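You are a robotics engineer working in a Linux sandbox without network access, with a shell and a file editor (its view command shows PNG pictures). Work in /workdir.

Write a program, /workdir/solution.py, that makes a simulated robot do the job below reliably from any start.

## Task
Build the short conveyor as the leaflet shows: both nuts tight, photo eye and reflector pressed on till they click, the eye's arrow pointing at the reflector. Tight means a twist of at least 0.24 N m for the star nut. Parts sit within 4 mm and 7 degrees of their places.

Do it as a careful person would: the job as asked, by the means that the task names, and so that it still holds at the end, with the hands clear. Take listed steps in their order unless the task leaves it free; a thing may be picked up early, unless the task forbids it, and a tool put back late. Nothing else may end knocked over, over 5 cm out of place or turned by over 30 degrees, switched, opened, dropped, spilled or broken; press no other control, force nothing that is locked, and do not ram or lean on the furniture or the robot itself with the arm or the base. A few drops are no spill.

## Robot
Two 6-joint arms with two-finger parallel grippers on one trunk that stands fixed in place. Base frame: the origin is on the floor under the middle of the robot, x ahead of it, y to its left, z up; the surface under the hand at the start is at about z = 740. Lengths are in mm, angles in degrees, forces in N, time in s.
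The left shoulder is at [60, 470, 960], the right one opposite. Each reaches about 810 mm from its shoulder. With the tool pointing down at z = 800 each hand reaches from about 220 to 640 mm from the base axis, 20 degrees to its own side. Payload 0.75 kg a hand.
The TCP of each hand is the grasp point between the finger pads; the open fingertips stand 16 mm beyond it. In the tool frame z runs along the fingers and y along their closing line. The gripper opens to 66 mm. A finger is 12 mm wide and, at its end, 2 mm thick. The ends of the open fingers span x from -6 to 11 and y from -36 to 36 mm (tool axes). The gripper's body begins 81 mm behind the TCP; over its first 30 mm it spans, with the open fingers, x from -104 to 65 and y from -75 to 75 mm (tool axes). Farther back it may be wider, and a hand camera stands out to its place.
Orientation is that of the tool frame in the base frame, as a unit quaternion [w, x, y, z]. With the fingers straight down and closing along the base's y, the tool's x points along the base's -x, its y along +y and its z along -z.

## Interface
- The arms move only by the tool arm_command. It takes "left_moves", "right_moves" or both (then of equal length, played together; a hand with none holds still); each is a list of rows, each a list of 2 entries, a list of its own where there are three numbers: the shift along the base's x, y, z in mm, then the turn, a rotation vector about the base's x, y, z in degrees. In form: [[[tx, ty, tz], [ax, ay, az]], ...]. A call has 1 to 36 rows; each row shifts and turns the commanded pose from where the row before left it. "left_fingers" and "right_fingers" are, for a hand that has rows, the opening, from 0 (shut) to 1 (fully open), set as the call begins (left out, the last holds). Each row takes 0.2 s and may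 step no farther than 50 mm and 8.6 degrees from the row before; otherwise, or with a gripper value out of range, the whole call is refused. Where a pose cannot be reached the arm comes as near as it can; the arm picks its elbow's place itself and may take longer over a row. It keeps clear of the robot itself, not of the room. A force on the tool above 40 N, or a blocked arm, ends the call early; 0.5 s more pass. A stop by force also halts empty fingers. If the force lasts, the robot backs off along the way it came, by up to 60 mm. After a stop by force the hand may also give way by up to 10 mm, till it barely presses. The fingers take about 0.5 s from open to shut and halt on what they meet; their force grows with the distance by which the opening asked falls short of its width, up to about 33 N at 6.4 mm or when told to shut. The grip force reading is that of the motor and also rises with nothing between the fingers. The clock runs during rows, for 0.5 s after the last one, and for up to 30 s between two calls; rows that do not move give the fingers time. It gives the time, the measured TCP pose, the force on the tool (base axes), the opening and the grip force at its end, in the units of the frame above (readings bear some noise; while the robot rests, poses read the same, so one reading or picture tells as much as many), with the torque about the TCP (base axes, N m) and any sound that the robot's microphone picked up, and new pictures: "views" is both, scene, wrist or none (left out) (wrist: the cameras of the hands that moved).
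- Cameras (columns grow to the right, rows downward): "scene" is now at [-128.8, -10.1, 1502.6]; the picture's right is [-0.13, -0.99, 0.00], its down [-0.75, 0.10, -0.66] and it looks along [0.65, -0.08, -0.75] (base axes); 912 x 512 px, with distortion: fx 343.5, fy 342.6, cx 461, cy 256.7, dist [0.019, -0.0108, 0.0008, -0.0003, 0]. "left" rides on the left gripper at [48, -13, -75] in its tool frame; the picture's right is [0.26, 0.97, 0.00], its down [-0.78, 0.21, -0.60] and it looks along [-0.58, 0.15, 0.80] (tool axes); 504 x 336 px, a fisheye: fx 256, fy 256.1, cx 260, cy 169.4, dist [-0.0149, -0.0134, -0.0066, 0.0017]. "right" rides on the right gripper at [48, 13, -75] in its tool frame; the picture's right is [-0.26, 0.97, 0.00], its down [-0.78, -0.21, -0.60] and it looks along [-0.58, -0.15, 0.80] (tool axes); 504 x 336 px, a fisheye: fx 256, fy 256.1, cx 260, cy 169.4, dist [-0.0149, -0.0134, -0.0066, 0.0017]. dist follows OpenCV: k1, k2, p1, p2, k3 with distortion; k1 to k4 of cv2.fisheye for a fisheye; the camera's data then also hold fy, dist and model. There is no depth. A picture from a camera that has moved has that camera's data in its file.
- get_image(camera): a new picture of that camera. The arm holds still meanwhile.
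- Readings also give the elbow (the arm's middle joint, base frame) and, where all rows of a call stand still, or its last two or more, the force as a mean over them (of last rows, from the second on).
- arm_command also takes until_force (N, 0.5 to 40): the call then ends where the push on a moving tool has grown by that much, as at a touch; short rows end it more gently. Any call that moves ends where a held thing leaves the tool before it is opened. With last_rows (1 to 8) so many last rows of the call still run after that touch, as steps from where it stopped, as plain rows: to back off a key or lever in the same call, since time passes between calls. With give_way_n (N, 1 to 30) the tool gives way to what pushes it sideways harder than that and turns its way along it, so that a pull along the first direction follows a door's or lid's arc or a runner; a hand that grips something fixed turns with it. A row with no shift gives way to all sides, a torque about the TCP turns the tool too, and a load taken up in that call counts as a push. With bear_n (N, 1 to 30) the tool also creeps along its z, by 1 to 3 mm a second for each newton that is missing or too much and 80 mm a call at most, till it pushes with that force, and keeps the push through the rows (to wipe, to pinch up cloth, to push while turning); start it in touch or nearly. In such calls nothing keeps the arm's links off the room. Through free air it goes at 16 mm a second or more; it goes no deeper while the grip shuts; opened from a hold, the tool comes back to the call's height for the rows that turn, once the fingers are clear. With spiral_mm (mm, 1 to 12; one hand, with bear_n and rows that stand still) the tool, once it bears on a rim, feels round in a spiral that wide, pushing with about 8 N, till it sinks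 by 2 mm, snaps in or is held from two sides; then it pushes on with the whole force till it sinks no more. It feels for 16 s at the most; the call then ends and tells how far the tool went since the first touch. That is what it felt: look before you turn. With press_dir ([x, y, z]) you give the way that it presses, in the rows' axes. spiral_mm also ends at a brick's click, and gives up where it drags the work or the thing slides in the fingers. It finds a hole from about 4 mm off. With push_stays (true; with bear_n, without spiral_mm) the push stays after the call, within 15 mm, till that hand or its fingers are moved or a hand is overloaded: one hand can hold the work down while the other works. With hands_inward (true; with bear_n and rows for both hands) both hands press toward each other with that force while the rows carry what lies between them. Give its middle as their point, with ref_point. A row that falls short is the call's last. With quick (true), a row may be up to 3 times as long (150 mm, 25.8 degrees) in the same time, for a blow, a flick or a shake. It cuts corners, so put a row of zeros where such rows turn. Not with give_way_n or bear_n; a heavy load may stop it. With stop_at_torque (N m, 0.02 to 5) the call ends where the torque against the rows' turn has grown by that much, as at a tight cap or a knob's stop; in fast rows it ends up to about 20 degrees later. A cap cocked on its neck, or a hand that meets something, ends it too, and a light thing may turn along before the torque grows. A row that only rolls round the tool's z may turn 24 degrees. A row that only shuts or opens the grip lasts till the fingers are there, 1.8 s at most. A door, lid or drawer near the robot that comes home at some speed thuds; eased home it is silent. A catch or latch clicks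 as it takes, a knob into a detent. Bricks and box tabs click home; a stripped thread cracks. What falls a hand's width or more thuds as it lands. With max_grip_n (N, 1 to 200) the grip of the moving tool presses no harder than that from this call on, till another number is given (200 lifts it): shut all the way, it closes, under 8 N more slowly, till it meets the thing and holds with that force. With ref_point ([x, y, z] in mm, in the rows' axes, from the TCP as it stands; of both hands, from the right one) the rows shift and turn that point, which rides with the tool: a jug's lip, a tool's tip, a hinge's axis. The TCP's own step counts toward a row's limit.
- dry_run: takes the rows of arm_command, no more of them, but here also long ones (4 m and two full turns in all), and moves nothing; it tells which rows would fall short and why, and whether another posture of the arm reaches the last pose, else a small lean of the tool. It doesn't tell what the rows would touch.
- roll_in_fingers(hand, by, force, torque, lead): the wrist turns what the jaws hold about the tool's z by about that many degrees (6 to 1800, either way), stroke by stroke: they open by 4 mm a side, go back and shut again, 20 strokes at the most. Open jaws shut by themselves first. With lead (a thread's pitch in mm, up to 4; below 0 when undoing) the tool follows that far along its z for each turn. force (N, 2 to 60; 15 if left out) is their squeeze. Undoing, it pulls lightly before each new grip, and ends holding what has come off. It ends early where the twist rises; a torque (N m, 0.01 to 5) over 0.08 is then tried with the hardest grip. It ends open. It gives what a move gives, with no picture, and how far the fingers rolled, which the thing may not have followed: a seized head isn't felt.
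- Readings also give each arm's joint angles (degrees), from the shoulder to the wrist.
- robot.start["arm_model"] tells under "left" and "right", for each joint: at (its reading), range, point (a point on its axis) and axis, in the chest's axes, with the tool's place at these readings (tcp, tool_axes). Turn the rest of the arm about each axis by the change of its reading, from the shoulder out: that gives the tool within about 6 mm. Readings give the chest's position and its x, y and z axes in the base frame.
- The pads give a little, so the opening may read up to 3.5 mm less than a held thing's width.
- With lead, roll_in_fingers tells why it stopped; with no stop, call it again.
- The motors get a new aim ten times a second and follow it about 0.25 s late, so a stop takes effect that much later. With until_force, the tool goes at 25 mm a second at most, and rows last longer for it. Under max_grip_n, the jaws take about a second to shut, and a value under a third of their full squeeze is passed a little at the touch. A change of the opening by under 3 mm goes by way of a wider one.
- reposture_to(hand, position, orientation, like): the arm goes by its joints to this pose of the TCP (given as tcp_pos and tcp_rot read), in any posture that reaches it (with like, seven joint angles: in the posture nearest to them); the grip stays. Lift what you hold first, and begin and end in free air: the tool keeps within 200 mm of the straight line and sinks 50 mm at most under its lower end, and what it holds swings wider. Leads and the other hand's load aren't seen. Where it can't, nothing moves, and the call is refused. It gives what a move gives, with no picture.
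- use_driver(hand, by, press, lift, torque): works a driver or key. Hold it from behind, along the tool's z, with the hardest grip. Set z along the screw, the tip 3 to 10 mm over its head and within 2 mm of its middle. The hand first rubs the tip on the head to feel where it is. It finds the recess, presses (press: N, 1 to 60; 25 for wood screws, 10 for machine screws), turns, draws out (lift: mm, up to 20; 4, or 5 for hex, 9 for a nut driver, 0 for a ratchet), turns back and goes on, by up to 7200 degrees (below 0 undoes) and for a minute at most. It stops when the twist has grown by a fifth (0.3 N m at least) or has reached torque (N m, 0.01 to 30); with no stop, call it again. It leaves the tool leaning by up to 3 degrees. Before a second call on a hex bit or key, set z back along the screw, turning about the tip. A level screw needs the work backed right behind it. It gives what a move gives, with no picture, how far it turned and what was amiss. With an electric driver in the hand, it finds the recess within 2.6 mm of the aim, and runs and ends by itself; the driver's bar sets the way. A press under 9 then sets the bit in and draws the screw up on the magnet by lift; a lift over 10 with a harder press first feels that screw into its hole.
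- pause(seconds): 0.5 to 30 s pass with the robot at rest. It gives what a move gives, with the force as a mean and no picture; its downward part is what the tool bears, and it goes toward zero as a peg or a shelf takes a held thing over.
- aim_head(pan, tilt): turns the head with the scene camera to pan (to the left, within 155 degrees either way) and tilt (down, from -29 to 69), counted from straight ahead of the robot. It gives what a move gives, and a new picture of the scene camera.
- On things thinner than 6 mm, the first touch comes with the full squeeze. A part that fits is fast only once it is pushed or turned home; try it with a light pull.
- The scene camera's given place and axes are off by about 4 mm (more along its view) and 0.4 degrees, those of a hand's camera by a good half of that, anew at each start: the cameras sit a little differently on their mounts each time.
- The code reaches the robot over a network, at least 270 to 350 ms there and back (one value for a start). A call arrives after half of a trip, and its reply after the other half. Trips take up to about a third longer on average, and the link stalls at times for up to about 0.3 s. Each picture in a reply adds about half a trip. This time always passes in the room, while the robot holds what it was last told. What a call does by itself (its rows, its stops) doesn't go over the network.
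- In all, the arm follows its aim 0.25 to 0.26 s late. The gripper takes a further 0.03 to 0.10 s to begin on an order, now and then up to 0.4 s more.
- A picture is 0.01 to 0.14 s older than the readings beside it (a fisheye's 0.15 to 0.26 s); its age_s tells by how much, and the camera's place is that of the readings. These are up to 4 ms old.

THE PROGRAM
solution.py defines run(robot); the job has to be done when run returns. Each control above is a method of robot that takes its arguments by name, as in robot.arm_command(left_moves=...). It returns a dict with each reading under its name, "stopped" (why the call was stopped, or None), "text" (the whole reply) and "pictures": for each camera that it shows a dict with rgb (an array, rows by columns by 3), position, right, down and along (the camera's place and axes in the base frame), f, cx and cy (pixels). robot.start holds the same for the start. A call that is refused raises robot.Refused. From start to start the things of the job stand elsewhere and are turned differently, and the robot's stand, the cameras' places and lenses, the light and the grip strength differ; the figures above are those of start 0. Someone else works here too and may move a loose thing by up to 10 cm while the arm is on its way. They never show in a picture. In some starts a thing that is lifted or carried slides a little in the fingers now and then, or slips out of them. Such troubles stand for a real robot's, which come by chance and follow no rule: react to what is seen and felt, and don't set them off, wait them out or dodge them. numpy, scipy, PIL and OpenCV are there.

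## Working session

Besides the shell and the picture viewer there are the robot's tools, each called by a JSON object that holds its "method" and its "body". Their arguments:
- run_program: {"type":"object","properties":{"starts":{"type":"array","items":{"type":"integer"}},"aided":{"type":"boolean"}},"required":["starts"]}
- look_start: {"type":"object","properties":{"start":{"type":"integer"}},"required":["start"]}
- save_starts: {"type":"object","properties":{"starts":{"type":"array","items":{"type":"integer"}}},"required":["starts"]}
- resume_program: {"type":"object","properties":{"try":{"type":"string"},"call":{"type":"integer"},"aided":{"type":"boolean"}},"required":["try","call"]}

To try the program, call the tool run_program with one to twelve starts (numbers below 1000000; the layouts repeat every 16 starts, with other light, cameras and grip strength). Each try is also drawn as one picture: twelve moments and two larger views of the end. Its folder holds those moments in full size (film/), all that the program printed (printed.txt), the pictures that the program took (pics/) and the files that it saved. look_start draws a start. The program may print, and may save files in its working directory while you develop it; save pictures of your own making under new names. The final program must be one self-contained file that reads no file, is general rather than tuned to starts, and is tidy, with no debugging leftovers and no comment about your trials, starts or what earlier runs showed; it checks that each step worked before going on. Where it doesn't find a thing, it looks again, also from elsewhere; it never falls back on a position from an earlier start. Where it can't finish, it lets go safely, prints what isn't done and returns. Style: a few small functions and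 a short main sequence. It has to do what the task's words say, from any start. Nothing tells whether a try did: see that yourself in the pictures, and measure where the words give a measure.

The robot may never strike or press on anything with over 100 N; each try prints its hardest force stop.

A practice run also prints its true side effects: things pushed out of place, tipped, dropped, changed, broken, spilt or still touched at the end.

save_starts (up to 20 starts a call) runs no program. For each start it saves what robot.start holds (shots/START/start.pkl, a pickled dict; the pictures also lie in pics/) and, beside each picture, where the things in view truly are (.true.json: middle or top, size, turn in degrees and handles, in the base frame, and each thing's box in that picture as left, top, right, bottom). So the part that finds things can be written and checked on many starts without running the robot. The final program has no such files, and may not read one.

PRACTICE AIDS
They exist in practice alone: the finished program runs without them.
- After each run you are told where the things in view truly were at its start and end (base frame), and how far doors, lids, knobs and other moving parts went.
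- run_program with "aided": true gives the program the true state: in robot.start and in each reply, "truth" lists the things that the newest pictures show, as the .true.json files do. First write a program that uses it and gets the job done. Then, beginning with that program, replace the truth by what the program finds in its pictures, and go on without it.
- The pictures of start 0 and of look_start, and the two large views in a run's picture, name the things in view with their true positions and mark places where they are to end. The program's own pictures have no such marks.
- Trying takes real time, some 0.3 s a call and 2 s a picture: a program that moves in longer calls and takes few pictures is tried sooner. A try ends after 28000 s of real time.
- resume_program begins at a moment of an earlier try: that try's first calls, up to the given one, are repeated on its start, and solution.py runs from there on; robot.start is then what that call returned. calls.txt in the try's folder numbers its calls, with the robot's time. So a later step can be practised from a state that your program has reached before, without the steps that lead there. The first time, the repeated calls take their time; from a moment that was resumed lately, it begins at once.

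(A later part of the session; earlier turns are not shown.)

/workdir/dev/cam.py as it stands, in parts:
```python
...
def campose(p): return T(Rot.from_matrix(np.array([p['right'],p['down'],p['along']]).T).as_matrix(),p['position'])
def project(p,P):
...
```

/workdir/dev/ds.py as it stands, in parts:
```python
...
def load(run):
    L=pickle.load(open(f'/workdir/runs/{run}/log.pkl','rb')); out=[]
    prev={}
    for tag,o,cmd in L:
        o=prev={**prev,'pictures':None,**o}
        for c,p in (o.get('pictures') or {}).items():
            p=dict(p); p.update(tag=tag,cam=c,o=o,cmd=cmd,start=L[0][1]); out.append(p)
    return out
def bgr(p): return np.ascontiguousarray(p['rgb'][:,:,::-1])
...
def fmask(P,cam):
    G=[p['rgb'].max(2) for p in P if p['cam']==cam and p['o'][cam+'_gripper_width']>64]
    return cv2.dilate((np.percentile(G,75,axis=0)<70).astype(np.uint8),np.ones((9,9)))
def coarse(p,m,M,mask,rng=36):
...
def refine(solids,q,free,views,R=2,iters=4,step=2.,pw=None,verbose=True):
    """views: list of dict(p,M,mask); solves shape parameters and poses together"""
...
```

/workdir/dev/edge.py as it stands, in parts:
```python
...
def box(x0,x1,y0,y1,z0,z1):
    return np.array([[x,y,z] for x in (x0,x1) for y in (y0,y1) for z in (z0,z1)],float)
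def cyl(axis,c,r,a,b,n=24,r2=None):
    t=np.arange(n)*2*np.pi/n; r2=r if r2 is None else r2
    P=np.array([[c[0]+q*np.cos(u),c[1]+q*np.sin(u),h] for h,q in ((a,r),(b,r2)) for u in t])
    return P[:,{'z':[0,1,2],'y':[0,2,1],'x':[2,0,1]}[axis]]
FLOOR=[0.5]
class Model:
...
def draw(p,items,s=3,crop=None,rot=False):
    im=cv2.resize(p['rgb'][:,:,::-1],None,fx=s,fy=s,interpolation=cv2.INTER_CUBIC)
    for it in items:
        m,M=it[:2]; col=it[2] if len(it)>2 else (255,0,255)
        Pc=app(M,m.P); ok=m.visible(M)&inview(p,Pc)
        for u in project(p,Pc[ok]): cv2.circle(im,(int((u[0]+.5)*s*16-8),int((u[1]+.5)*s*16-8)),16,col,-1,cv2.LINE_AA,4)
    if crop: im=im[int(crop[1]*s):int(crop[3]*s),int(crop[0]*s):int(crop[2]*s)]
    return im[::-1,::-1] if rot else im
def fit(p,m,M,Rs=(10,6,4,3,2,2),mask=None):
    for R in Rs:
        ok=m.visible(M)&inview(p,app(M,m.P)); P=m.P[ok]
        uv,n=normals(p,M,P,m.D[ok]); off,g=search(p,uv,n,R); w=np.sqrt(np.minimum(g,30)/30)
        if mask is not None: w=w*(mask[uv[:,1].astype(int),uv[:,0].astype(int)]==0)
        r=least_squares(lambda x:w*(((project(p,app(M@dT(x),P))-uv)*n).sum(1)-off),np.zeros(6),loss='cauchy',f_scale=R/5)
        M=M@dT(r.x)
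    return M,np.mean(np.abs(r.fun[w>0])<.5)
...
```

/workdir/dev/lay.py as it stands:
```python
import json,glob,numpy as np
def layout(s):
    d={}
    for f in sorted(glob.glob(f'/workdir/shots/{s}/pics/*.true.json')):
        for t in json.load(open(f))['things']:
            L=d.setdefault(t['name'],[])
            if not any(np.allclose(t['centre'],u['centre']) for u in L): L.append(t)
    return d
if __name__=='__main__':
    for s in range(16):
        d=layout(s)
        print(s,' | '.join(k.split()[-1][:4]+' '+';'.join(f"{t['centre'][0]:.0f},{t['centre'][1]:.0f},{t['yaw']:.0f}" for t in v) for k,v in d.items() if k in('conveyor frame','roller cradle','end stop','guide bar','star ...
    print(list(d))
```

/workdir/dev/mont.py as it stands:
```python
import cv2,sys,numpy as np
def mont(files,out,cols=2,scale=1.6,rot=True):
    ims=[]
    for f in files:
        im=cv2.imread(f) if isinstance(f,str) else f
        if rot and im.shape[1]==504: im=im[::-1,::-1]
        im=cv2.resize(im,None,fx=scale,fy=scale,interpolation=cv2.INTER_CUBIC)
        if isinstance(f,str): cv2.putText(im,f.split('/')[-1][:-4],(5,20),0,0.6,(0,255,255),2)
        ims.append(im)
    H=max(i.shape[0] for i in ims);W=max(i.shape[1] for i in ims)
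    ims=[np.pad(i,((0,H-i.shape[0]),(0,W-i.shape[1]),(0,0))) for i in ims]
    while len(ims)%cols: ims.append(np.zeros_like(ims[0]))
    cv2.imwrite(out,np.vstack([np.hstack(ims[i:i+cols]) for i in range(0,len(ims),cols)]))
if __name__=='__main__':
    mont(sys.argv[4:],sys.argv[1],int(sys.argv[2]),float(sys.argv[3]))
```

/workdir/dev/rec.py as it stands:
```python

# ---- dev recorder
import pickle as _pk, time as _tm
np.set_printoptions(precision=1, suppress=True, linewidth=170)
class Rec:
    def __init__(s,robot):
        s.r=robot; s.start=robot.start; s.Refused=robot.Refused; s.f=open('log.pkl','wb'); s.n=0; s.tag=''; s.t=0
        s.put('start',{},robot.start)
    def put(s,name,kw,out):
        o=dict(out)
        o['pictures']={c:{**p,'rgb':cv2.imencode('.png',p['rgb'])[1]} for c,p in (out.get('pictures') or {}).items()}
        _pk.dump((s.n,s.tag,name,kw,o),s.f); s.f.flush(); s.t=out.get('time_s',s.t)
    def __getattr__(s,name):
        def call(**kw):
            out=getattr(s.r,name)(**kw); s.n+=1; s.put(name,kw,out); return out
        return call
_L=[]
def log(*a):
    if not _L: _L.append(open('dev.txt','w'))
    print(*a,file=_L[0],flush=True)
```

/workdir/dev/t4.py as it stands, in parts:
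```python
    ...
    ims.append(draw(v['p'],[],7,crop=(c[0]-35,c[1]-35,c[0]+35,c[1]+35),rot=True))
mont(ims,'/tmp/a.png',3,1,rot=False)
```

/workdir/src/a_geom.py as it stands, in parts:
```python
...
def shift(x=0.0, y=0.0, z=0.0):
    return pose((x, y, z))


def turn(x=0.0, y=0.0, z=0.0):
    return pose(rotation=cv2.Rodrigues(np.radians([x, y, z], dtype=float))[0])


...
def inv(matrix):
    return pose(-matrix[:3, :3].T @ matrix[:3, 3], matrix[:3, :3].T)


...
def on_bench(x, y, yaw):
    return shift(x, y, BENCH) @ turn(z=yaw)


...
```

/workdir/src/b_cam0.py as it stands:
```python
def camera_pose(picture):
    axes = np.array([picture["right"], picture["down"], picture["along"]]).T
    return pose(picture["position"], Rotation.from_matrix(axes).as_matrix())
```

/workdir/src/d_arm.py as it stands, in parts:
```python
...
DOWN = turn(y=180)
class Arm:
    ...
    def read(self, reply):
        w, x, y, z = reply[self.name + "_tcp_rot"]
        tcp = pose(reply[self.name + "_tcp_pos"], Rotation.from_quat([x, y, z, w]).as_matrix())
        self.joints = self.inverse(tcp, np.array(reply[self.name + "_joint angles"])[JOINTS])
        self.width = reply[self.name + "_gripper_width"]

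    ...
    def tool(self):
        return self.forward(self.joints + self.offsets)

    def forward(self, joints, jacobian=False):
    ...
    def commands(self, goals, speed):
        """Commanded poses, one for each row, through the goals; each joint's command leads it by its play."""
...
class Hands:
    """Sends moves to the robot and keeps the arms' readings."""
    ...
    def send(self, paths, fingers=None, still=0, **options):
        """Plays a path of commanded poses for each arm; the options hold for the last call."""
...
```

```bash
cd /workdir; cat runs/008_start0/dev.txt | cut -c1-150 | head -36
cat > dev/lg.py <<'E'
import pickle,cv2,numpy as np
def calls(run):
    f=open(f'/workdir/runs/{run}/log.pkl','rb'); out=[]
    while True:
        try: out.append(pickle.load(f))
        except Exception: return out
def pic(o,c):
    p=dict(o['pictures'][c])
    if p['rgb'].ndim<3: p['rgb']=cv2.imdecode(p['rgb'],1)
    return p
def opened(o): return {**o,'pictures':{c:pic(o,c) for c in o['pictures']}}
E
cd dev; python3 - <<'E'
from ds import *
from lg import *
ims=[]
for s in (0,2,4,5,6,13,14,8):
    L=calls(f'008_start{s}'); o=[c[4] for c in L if c[1]=='scene'][0]; p=pic(o,'scene')
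    X,Y=np.meshgrid(np.arange(1100,100,-4.),np.arange(900,-900,-4.),indexing='ij')
    uv=project(p,app(inv(campose(p)),np.stack([X,Y,X*0+740],-1))).astype(np.float32)
    im=cv2.remap(bgr(p),uv[...,0],uv[...,1],cv2.INTER_LINEAR)
    for y in (470,-470): cv2.circle(im,(int((900-y)/4),int((1100-60)/4)),575//4,(0,255,255),1)
    cv2.putText(im,str(s),(5,20),0,.7,(255,255,255),2); ims.append(im)
cv2.imwrite('/tmp/a.png',np.vstack([np.hstack(ims[i:i+2]) for i in range(0,8,2)]))
E
```

```text
left 0 [402.1  67.  943.6] [49.5 36.8 57.9 -0.1 85.   2. ] err [ 0.6  2.  -3.7 -0.1 -0.3  0.2] None
left 1 [379.1  10.8 896.3] [58.4 41.8 58.7 -9.8 75.7 61. ] err [-0.9  5.3 -3.7  1.4 -0.2 -0.4] None
left 2 [472.9  97.3 886.1] [ 40.3  44.8  54.2   5.7  79.8 -50.5] err [-2.3 -0.8 -0.4 -0.2  2.6  0.3] None
left 3 [339.1  49.8 899.4] [ 63.1  21.6  99.1 -28.7  39.4  55.2] err [ 1.1  1.8 -9.7  1.5  0.1  0.3] None
left 4 [422.7 120.5 879.4] [44.2 44.1 57.3 -0.7 90.8 -8.4] err [-0.1  0.2 -0.2 -0.6  1.   0.7] None
  again [-0.2  1.7 -2.5  0.2  0.3  0.2]
  again [ 0.3 -0.6 -0.4 -0.  -0.1 -0. ]
  again [-0.5  0.1 -2.5  0.   0.1 -0.2]
  small 0 [-0.2  0.5 -1.5  0.2  0.5 -0. ]
  small 1 [ 0.1  0.   0.4  0.1  0.1 -0. ]
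  small 2 [-0.  -0.1  0.6 -0.   0.  -0. ]
  small 0 [-0.4  0.2  1.2  0.  -0.4  0.3]
  small 1 [ 0.3  0.4  1.5 -0.6  0.1 -0.1]
  small 2 [ 0.1  0.1  1.5 -0.3 -0.2 -0.2]
  small 0 [-0.1 -0.5 -1.5  0.3  0.1  0.2]
  small 1 [-0.5  1.9 -0.4  0.3  0.1  0.3]
  small 2 [-1.1  0.3  0.5 -0.   0.1 -0. ]
right 0 [ 432.1 -167.1  942.6] [39.2 26.8 76.1 -0.2 78.2  2.7] err [-1.8 -1.8 -8.7 -0.8  0.7 -0.3] None
right 1 [430.6 -87.6 895.5] [49.2 36.9 69.2 -9.4 70.7 63.7] err [ -2.3  -2.9 -11.7  -1.2   0.8  -0.2] None
right 2 [ 480.1 -231.3  885.1] [ 27.9  29.5  83.3   5.1  65.6 -52.3] err [-1.6  0.7 -8.9 -0.   1.7 -0.2] None
right 3 [ 332.8 -172.6  899.3] [ 57.2   4.7 121.1 -35.4  37.4  66.4] err [ 2.2 -1.   6.3 -1.7 -0.5 -0.4] None
right 4 [ 483.3 -212.3  878. ] [32.2 42.3 62.1 -0.8 87.8 -7.9] err [-3.8  3.5 -6.5  0.6  0.8 -0.4] None
  again [-2.7  0.3 -5.   0.1  1.1 -0. ]
  again [ 0.1 -0.9 -2.6 -0.2  0.3  0.3]
  again [-0.1  0.1 -0.6 -0.2 -0.2  0.2]
  small 0 [-0.1  0.8 -0.7 -0.1  0.3 -0.2]
  small 1 [ 1.6 -0.   2.2  0.5 -0.3  0.3]
  small 2 [ 0.8 -1.6  2.5  0.1 -0.1  0.3]
  small 0 [ 0.2  0.7  4.6  0.  -0.6  0.1]
  small 1 [ 0.3  0.4 -0.2 -0.1 -0.1  0.1]
  small 2 [-0.3  0.7 -0.3  0.1  0.2 -0.1]
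  small 0 [-1.4  0.9 -5.3 -0.2  0.3 -0.4]
  small 1 [-1.1  0.5 -0.3 -0.2  0.  -0.3]
  small 2 [ 1.2  1.   3.   0.4 -0.5  0.2]
```

View /tmp/a.png

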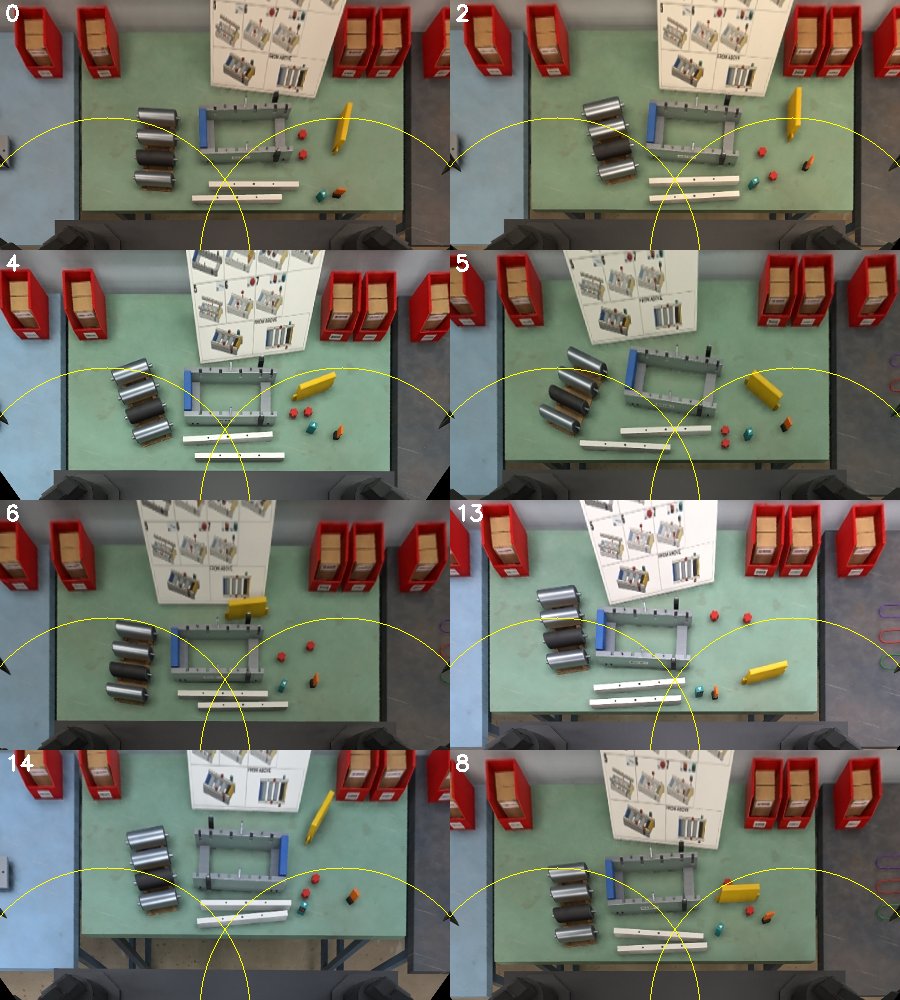

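```bash
cd /workdir; cat > dev/x_drag.py <<'E'
def park(hands):
    hands.send({a:a.commands([shift(200,a.shoulder[1]*1.2,1050)@turn(z=np.sign(a.shoulder[1])*20)@DOWN],40) for a in hands.arms},fingers=66)
def st(hands,tag):
    o=hands.reply
    print(tag,o['stopped'],*[f"| {a.tool[:3,3]} F{np.array(o[a.name+'_wrist_force'])} w{a.width}" for a in hands.arms])
def run(robot):
    robot=Rec(robot); hands=Hands(robot)
    t=[t for t in robot.start['truth'] if 'frame' in t['name']][0]; a=np.array([*t['centre'][:2],t['yaw']])
    b=np.array([450,a[1]-50,-140.])
    G={hands.left:shift(-76,-82,45)@turn(y=-15)@DOWN,hands.right:shift(166,-82,45)@turn(z=180)@DOWN}
    F=on_bench(*a)
    hands.send({h:h.commands([shift(z=70)@F@g],30) for h,g in G.items()},fingers=50); st(hands,'over')
    for k in range(2): hands.send({h:h.commands([shift(z=40)@F@g],30) for h,g in G.items()})
    for k in range(2): hands.send({h:h.commands([F@g],15) for h,g in G.items()}); st(hands,'down')
    hands.send({h:[h.forward(h.joints+h.slack)] for h in G},fingers=0,still=5); st(hands,'grip')
    for part in range(3):
        ts=np.linspace(part/3,(part+1)/3,13)[1:]
        hands.send({h:h.commands([shift(z=4)@on_bench(*(a+(b-a)*t))@g for t in ts],40) for h,g in G.items()}); st(hands,'drag')
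    hands.send({h:[h.forward(h.joints+h.slack)] for h in G},fingers=45,still=4); st(hands,'open')
    hands.send({h:h.commands([shift(z=100)@h.tool],30) for h in G}); park(hands)
    robot.aim_head(pan=0,tilt=50)
E
cat src/a_geom.py src/b_cam0.py src/d_arm.py dev/rec.py dev/x_drag.py > solution.py
```

```text
(no output)
```

{"method": "run_program", "body": {"starts": [7,12], "aided": true}}

```text
start 7: the program ran to its end; ended at 37 s after 13 calls; force stops 0; side effects: none; picture: runs/009_start7/film.png
truly, at the start (base frame, mm): conveyor frame middle [542.0, 4.0, 782.0], turned -87.0 degrees; plain roller middle [454.0, 292.0, 769.0], turned 8.0 degrees; plain roller middle [612.0, 315.0, 769.0], turned 8.0 degrees; plain roller middle [691.0, 326.0, 769.0], turned 8.0 degrees; brake roller middle [533.0, 303.0, 769.0], turned 8.0 degrees; end stop middle [551.0, -223.0, 770.0], turned -91.0 degrees; guide bar middle [306.0, -33.0, 753.0], turned -84.0 degrees; guide bar middle [388.0, -16.0, 753.0], turned -89.0 degrees; star nut middle [597.0, -318.0, 750.0], turned 123.0 degrees; star nut middle [532.0, -323.0, 750.0], turned 113.0 degrees; photo eye middle [347.0, -310.0, 759.0], turned -107.0 degrees; reflector middle [359.0, -405.0, 762.0], turned -35.0 degrees
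truly, at the end (base frame, mm): conveyor frame middle [451.0, -45.0, 782.0], turned -140.0 degrees; plain roller middle [454.0, 292.0, 769.0], turned 8.0 degrees; plain roller middle [612.0, 315.0, 769.0], turned 8.0 degrees; plain roller middle [691.0, 326.0, 769.0], turned 8.0 degrees; brake roller middle [533.0, 303.0, 769.0], turned 8.0 degrees; end stop middle [550.0, -229.0, 770.0], turned -86.0 degrees; guide bar middle [268.0, -24.0, 753.0], turned -128.0 degrees; guide bar middle [327.0, 14.0, 753.0], turned -129.0 degrees; star nut middle [597.0, -318.0, 750.0], turned 123.0 degrees; star nut middle [532.0, -323.0, 750.0], turned 113.0 degrees; photo eye middle [347.0, -310.0, 759.0], turned -107.0 degrees; reflector middle [359.0, -405.0, 762.0], turned -35.0 degrees
over None | [450.7  79.9 846.4] F[-12.6  11.3   1.7] w50.0 | [ 465.5 -166.4  849.7] F[-13.   -8.4   2.6] w49.8
down None | [452.5  76.8 784.3] F[ 2.3 -2.5  4.3] w50.0 | [ 467.7 -167.1  784.3] F[-3.7 -3.1  3.6] w49.8
down None | [455.6  78.6 781.4] F[-13.7  10.9   2.1] w50.0 | [ 467.7 -166.8  783.1] F[-13.5 -10.8   3.1] w49.8
grip None | [455.4  78.7 781.2] F[-8.5  5.8  6.2] w19.4 | [ 467.9 -166.5  783.1] F[-10.5  -8.2   3.1] w20.0
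drag None | [446.1  84.2 781.7] F[-20.5  15.6   5.1] w20.0 | [ 392.3 -155.1  783.4] F[ 17.1  11.9 -12. ] w20.5
drag None | [452.4  81.8 783.1] F[-22.8  18.8   3.1] w19.8 | [ 324.3 -128.5  785.7] F[ 16.7  14.4 -17.5] w20.4
drag None | [458.4  69.9 784.4] F[-26.   24.6   5.4] w19.8 | [272.1 -90.5 792.3] F[ -1.1 -14.1  -5.5] w20.4
open None | [458.4  69.9 783.9] F[10.2 -8.4  0.5] w44.9 | [271.7 -90.3 792.1] F[-2.7 -3.8 -0.6] w45.1

start 12: the program ran to its end; ended at 37 s after 13 calls; force stops 0; side effects: cv guide0 on the floor; picture: runs/009_start12/film.png
truly, at the start (base frame, mm): conveyor frame middle [550.0, 26.0, 782.0], turned -91.0 degrees; plain roller middle [331.0, 368.0, 769.0], turned 3.0 degrees; plain roller middle [491.0, 377.0, 769.0], turned 3.0 degrees; plain roller middle [570.0, 381.0, 769.0], turned 3.0 degrees; brake roller middle [411.0, 372.0, 769.0], turned 3.0 degrees; end stop middle [676.0, -338.0, 770.0], turned 57.0 degrees; guide bar middle [310.0, -59.0, 753.0], turned 86.0 degrees; guide bar middle [394.0, 26.0, 753.0], turned -90.0 degrees; star nut middle [406.0, -312.0, 750.0], turned -64.0 degrees; star nut middle [471.0, -404.0, 750.0], turned 21.0 degrees; photo eye middle [339.0, -270.0, 759.0], turned 92.0 degrees; reflector middle [314.0, -351.0, 762.0], turned 100.0 degrees; roller cradle middle [451.0, 375.0, 746.0], turned -87.0 degrees
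truly, at the end (base frame, mm): conveyor frame middle [447.0, -26.0, 782.0], turned -141.0 degrees; plain roller middle [331.0, 368.0, 769.0], turned 3.0 degrees; plain roller middle [491.0, 377.0, 769.0], turned 3.0 degrees; plain roller middle [570.0, 381.0, 769.0], turned 3.0 degrees; brake roller middle [411.0, 372.0, 769.0], turned 3.0 degrees; end stop middle [676.0, -338.0, 770.0], turned 57.0 degrees; guide bar middle [78.0, -237.0, 53.0], turned -115.0 degrees; guide bar middle [340.0, 51.0, 753.0], turned -131.0 degrees; star nut middle [406.0, -312.0, 750.0], turned -64.0 degrees; star nut middle [471.0, -404.0, 750.0], turned 21.0 degrees; photo eye middle [339.0, -270.0, 759.0], turned 92.0 degrees; reflector middle [314.0, -351.0, 762.0], turned 100.0 degrees
over None | [464.9 107.6 849. ] F[-15.3  11.1   0.9] w49.8 | [ 458.8 -145.9  846.2] F[-12.8 -10.3   2. ] w49.8
down None | [470.2 105.  784.5] F[ 3.8 -3.6  4.8] w49.8 | [ 464.9 -137.8  785.5] F[2.2 0.9 4.5] w49.8
down None | [469.1 105.7 782.7] F[-13.6   9.1   2.7] w49.8 | [ 465.  -138.2  782.8] F[-13.9 -11.6   2.6] w49.8
grip None | [469.5 105.7 782.5] F[-11.9   9.9   3. ] w20.4 | [ 465.5 -138.4  782.7] F[-13.6 -10.5   1.9] w20.8
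drag None | [455.2 108.8 783.3] F[-23.2  17.7   1.8] w20.0 | [ 394.8 -127.7  783.1] F[ 18.7  11.5 -12.7] w21.3
drag None | [455.1 102.9 784.5] F[-21.5  18.1   4.5] w19.9 | [ 324.7 -103.5  785.7] F[ 17.9  14.4 -18.3] w21.1
drag None | [456.8  88.4 786.3] F[-27.7  25.3   5.2] w20.0 | [272.8 -70.7 790.8] F[  1.9 -14.3  -7.4] w21.2
open None | [456.1  88.8 786.7] F[-12.7   9.3   0.1] w44.7 | [263.3 -64.9 791.6] F[-1.5 -5.  -3.3] w45.1
```

```bash
cd /workdir/dev; python3 - <<'E'
from ds import *
P=load('006_start0'); Q=load('006_start1')
def z(p,x,y,r=42):
    im=bgr(p)[::-1,::-1]; x=int(x/1.3); y=int(y/1.3); x=min(max(x,r),504-r); y=min(max(y,r),336-r); im=(255*(im[y-r:y+r,x-r:x+r]/255.)**.75).astype(np.uint8)
    return cv2.resize(im,(300,300),interpolation=cv2.INTER_CUBIC)
ims=[z(P[25],305,240),z(P[22],310,245),z(P[28],305,245),z(P[29],305,245),z(P[27],320,245),z(P[34],305,235),z(P[35],305,245),z(P[38],380,370),z(P[34],555,245),z(P[39],225,355),z(P[55],290,320),z(P[58],285,320),z(P[60],340,305),z(P[57],440,350),z(P[65],325,380)]
cv2.imwrite('/tmp/a.png',np.vstack([np.hstack(ims[i:i+5]) for i in range(0,15,5)]))
E
```

```text
(no output)
```

View /tmp/a.png

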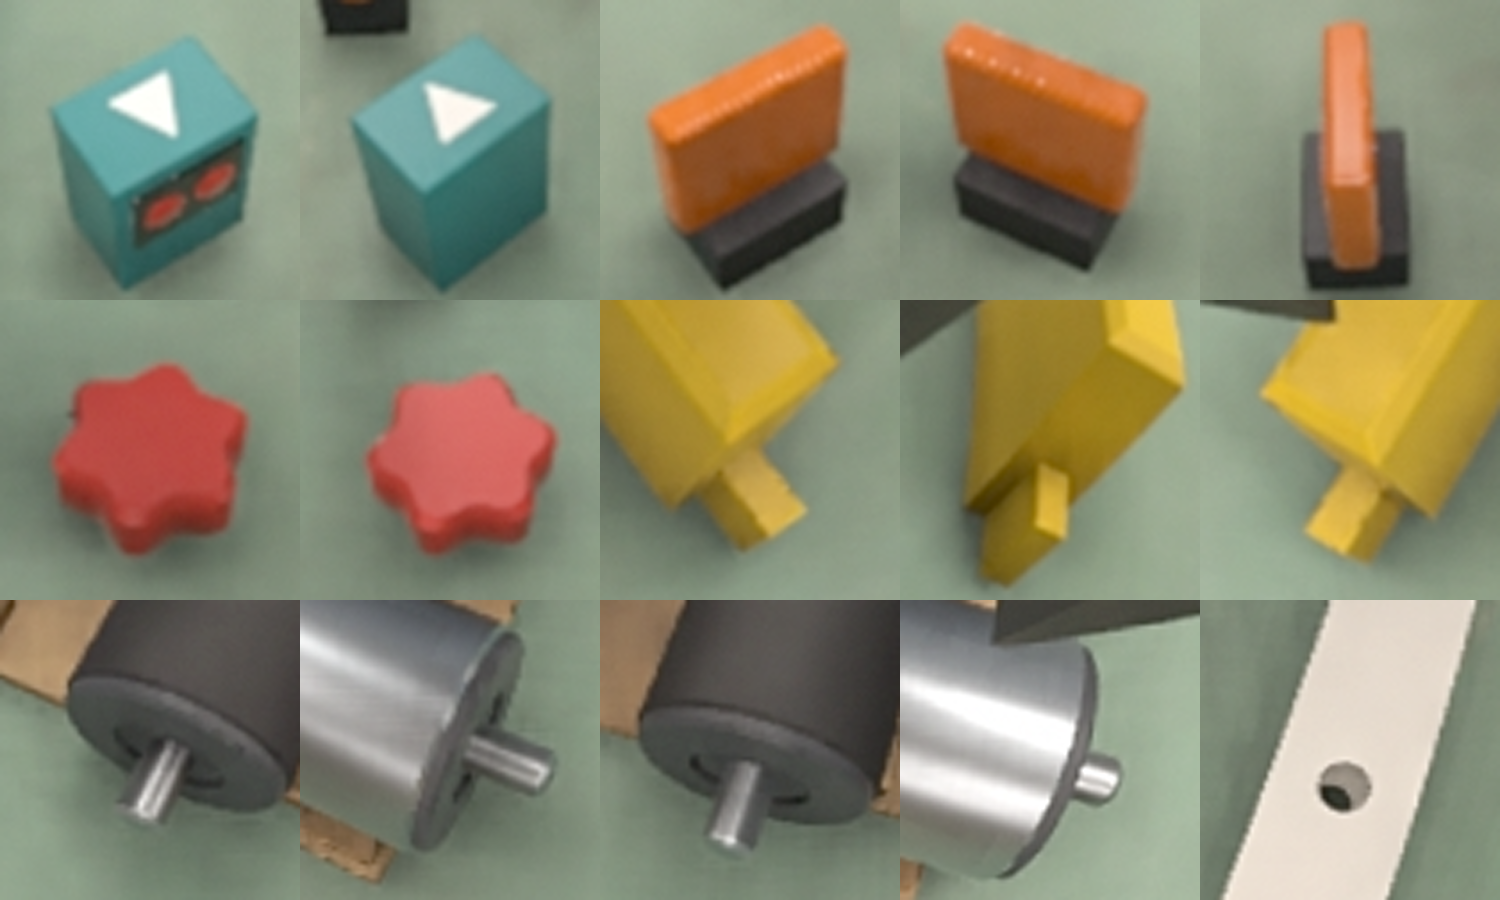

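```bash
cd /workdir/dev; cat > t9.py <<'E'
from ds import *
import json
from lay import layout
def V(*a): return np.vstack(a)
def eye(q): return [box(-q['a'],q['a'],-q['b'],q['b'],0,q['h'])]
def refl(q): return [box(-q['a'],q['a'],-q['t'],q['t'],q['z0'],q['h']),box(-q['fa'],q['fa'],-q['fb'],q['fb'],0,q['fz'])]
def stop(q):
    c=q['c']; return [V(box(-q['t'],q['t'],-q['L'],q['L'],0,q['h']-c),box(-q['t']+c,q['t']-c,-q['L']+c,q['L']-c,1,q['h'])),box(-q['tt'],q['tt'],-q['TL'],q['TL'],q['tz0'],q['tz'])]
def nut(q):
    S=[]
    for k in range(3):
        pts=[(sx*x,sy*y) for x,y in ((q['R'],q['w0']),(q['R']-1.6,q['w1']),(q['rn']*.866,q['rn']*.5)) for sx in (1,-1) for sy in (1,-1)]
        S.append(np.array([[x,y,z] for x,y in pts for z in (q['z0'],q['h'])])@rz(60*k+q['ph']).T)
    return S
def roller(q): return [V(cyl('y',(0,0),q['r'],-q['L'],q['L']),cyl('y',(0,0),q['r']-q['c'],-q['L2'],q['L2'])),cyl('y',(0,0),q['ar'],-q['AL'],q['AL'],12)]
K={'photo eye':(eye,dict(a=14,b=10,h=38),['b','h']),
'reflector':(refl,dict(a=17,t=4,z0=13,h=44,fa=14,fb=10,fz=12),['t','z0','h','fa','fb','fz']),
'end stop':(stop,dict(t=10,L=70,h=60,c=3,tt=4,TL=85,tz0=0.,tz=24),['t','L','h','c','tt','tz']),
'star nut':(nut,dict(R=16,w0=1.2,w1=3,rn=12.5,z0=10,h=20,ph=0),['w0','w1','rn','z0']),
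'roller':(roller,dict(r=24,L=67,L2=69,c=2,ar=4.5,AL=85),['r','L','L2','ar'])}
FLOOR[0]=-100
for name in sys.argv[1:]:
    f,q,free=K[name]; views=[]
    for s in (0,1):
        P=load(f'006_start{s}'); lay=layout(s)
        for p in P:
            if p['tag']!=name: continue
            mask=fmask(P,p['cam']); m=Model(f(q),1.5 if name!='roller' else 3); C=inv(campose(p))
            Ts=lay['brake roller' if name=='roller' else name]; t=min(Ts,key=lambda t:np.linalg.norm(app(C,t['centre'])[:2]))
            z=769 if name=='roller' else 740
            M=C@T(rz(t['yaw']),[*t['centre'][:2],z]); M0=coarse(p,m,M,mask); M,sc=fit(p,m,M0,(6,4,3,2,2),mask)
            e=inv(M)@M0
            print(name,s,round(sc,2),rv(e[:3,:3]),e[:3,3])
            if np.linalg.norm(rv(e[:3,:3]))<14 and sc>.45: views.append(dict(p=p,M=M,M0=M0,mask=mask))
    for k in range(2): refine(f,q,free,views,R=2.5,step=1.5,pw=np.array([0,0,0,.3,.3,.1]))
    m=Model(f(q),1.5); ims=[]
    for v in views[:5]:
        u=project(v['p'],app(v['M'],[[0,0,15]]))[0]; r=40 if name not in('roller','end stop') else 110; u=np.clip(u,r,[504-r,336-r])
        ims.append(cv2.resize(draw(v['p'],[(m,v['M'])],4 if r==40 else 2,(u[0]-r,u[1]-r,u[0]+r,u[1]+r),True).copy(),(280,280),interpolation=cv2.INTER_AREA))
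    while len(ims)<5: ims.append(ims[0]*0)
    cv2.imwrite(f'/tmp/f_{name[:4]}.png',np.hstack(ims))
E
export OMP_NUM_THREADS=1; python3 t9.py 'photo eye' reflector 'end stop' 'star nut' roller | grep -v '^[a-z ]* [01] ' ; python3 -c "
import cv2,numpy as np
cv2.imwrite('/tmp/a.png',np.vstack([cv2.imread(f'/tmp/f_{n}.png') for n in ('phot','refl','end ','star','roll')]))"
```

```text
med 0.177 b=9.96(0.02) h=38.19(0.15)
med 0.181 b=9.96(0.02) h=38.20(0.15)
med 0.227 t=3.82(0.01) z0=15.71(0.12) h=44.38(0.21) fa=14.32(0.03) fb=10.27(0.03) fz=14.40(0.12)
med 0.229 t=3.82(0.01) z0=15.82(0.12) h=44.54(0.21) fa=14.35(0.03) fb=10.29(0.03) fz=14.64(0.12)
med 0.202 t=9.93(0.01) L=70.67(0.03) h=57.48(0.12) c=2.72(0.01) tt=3.87(0.02) tz=21.42(0.11)
med 0.204 t=9.93(0.01) L=70.68(0.03) h=57.38(0.12) c=2.67(0.01) tt=3.87(0.02) tz=21.36(0.11)
med 0.595 w0=1.37(0.12) w1=3.97(0.07) rn=12.72(0.07) z0=11.38(0.13)
med 0.542 w0=1.43(0.14) w1=4.35(0.06) rn=12.82(0.07) z0=11.43(0.13)
med 0.156 r=24.08(0.02) L=68.05(0.05) L2=70.50(0.04) ar=4.97(0.03)
med 0.144 r=24.19(0.02) L=68.22(0.04) L2=70.82(0.04) ar=5.01(0.03)
```

View /tmp/a.png

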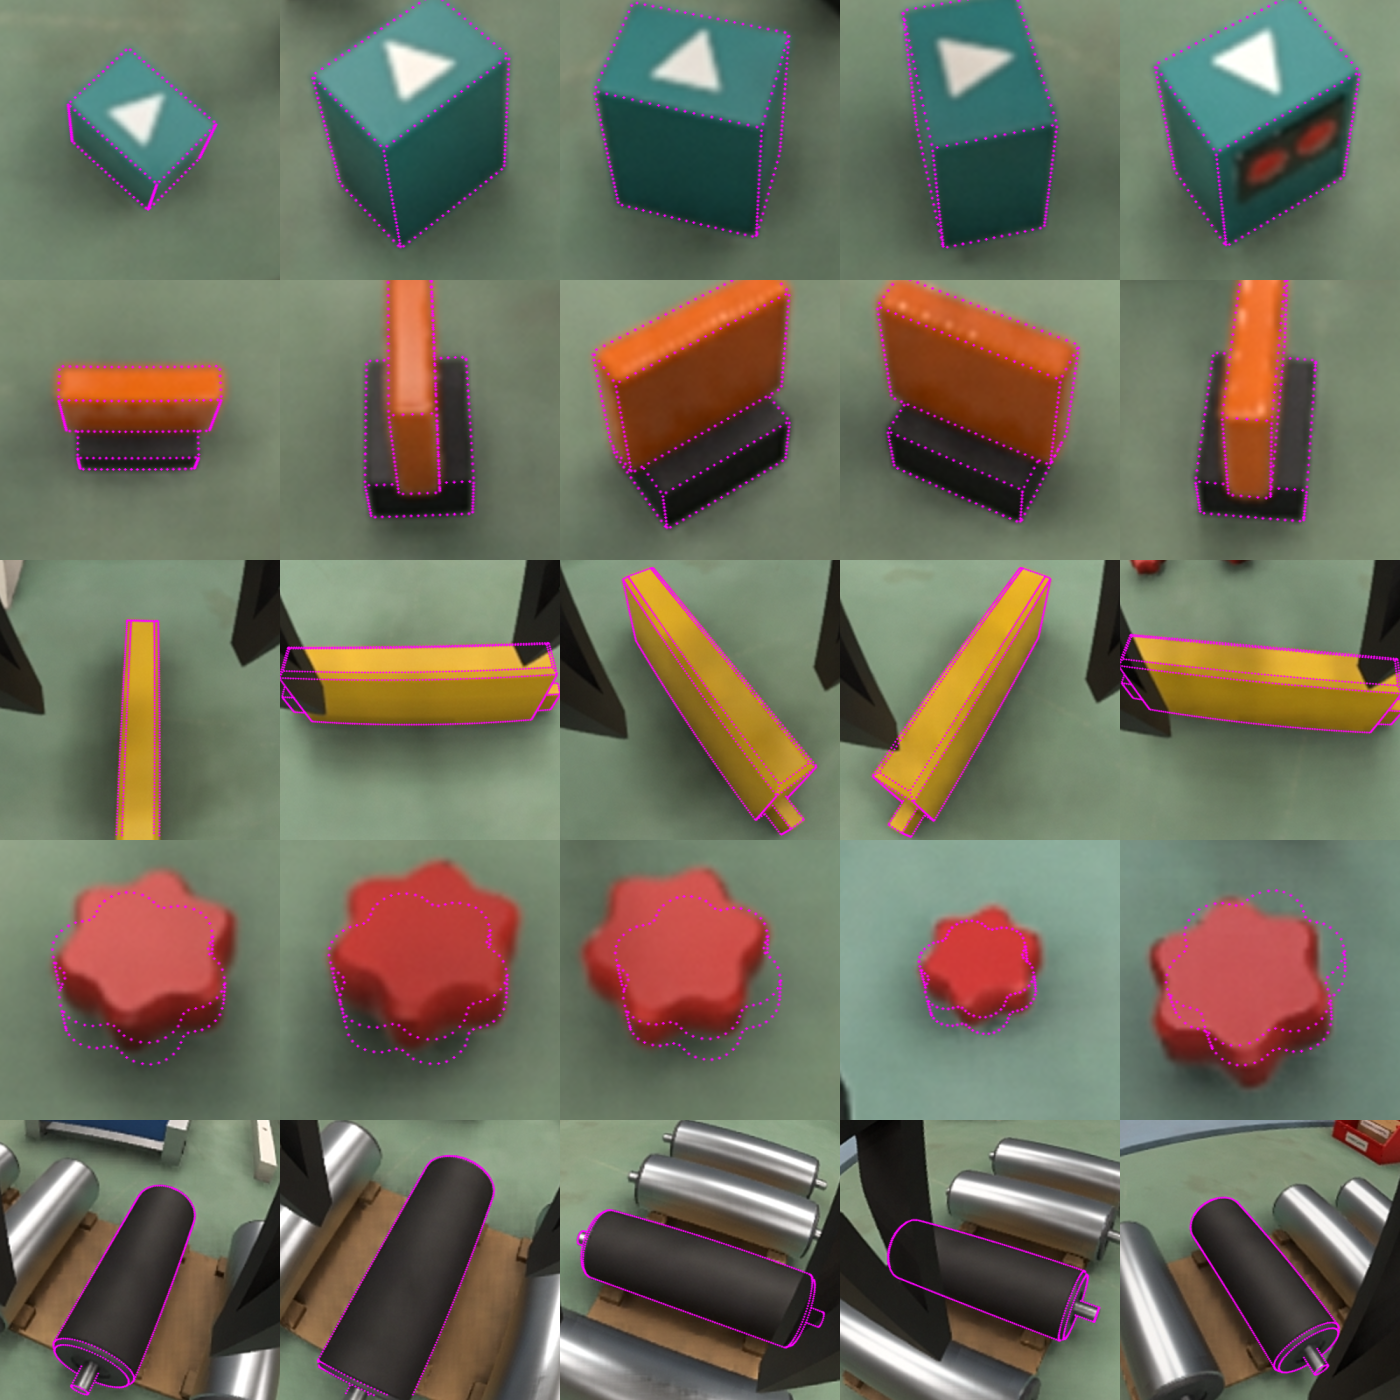

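```bash
cd /workdir/dev; export OMP_NUM_THREADS=1; sed -i "s/dict(R=16,w0=1.2,w1=3,rn=12.5,z0=10,h=20,ph=0),\['w0','w1','rn','z0'\]/dict(R=17,w0=1.2,w1=3,rn=13.5,z0=9,h=20,ph=30),['w0','w1','rn','z0']/" t9.py
python3 - <<'E'
s=open('t9.py').read()
s=s.replace("V(box(-q['t'],q['t'],-q['L'],q['L'],0,q['h']-c),box(-q['t']+c,q['t']-c,-q['L']+c,q['L']-c,1,q['h']))","V(box(-q['t'],q['t'],-q['L'],q['L'],c,q['h']-c),box(-q['t']+c,q['t']-c,-q['L']+c,q['L']-c,0,q['h']))")
open('t9.py','w').write(s)
E
python3 t9.py 'star nut' 'end stop'; python3 -c "
import cv2,numpy as np
cv2.imwrite('/tmp/a.png',np.vstack([cv2.imread(f'/tmp/f_{n}.png') for n in ('star',)]))"
```

```text
star nut 0 0.82 [5.04 4.1  3.4 ] [ 3.62 -3.59  8.9 ]
star nut 0 0.75 [ 6.22 -7.34 -3.26] [-1.44 -2.5   6.15]
star nut 0 0.83 [ 1.64 -1.9  -2.43] [ 1.29 -2.55  5.38]
star nut 0 0.8 [ 1.88 -2.1  -0.96] [ 2.54 -0.14  2.89]
star nut 0 0.81 [ 5.94 -1.44  0.18] [1.62 3.08 4.12]
star nut 1 0.78 [ 3.3   2.28 -2.53] [1.53 0.2  2.92]
star nut 1 0.63 [-8.33 -1.78 -0.65] [ 0.07 -1.11  0.76]
star nut 1 0.68 [-4.58 -7.68  0.95] [ 2.7  -1.96 -0.89]
star nut 1 0.74 [-3.55  1.09 -1.25] [ 0.02 -0.99 -0.56]
star nut 1 0.64 [ 6.11 -1.47 -0.73] [ 0.06  2.99 -1.32]
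med 0.351 w0=0.95(0.04) w1=3.01(0.04) rn=13.17(0.04) z0=9.12(0.07)
med 0.266 w0=0.83(0.07) w1=3.29(0.04) rn=13.21(0.05) z0=9.38(0.08)
end stop 0 0.98 [-2.6   2.3   1.58] [-1.87  0.43  2.  ]
end stop 0 0.73 [-0.03  2.79  0.52] [ 0.26 -0.61  4.86]
end stop 0 0.8 [-0.62  3.79 -0.35] [-2.49 -0.17  2.43]
end stop 0 0.81 [-0.74  0.91 -1.46] [-1.2  -0.14  1.14]
end stop 0 0.71 [-1.3   1.28 -1.21] [-1.8   1.    1.19]
end stop 1 0.74 [ 1.31  0.59 -0.7 ] [-0.37  0.05  0.3 ]
end stop 1 0.82 [-0.89  2.41 -0.24] [-1.26 -0.06  0.29]
end stop 1 0.94 [ 0.14  0.44 -0.83] [-1.11 -1.49 -1.37]
end stop 1 0.71 [ 3.1   1.29 -2.35] [-2.81  1.94 -3.68]
end stop 1 0.82 [3.54 4.37 0.87] [-3.18  2.4  -3.74]
med 0.213 t=9.93(0.01) L=70.65(0.03) h=60.06(0.12) c=2.72(0.01) tt=3.79(0.02) tz=23.98(0.11)
med 0.213 t=9.94(0.01) L=70.65(0.03) h=59.93(0.12) c=2.66(0.01) tt=3.79(0.02) tz=23.89(0.11)
```

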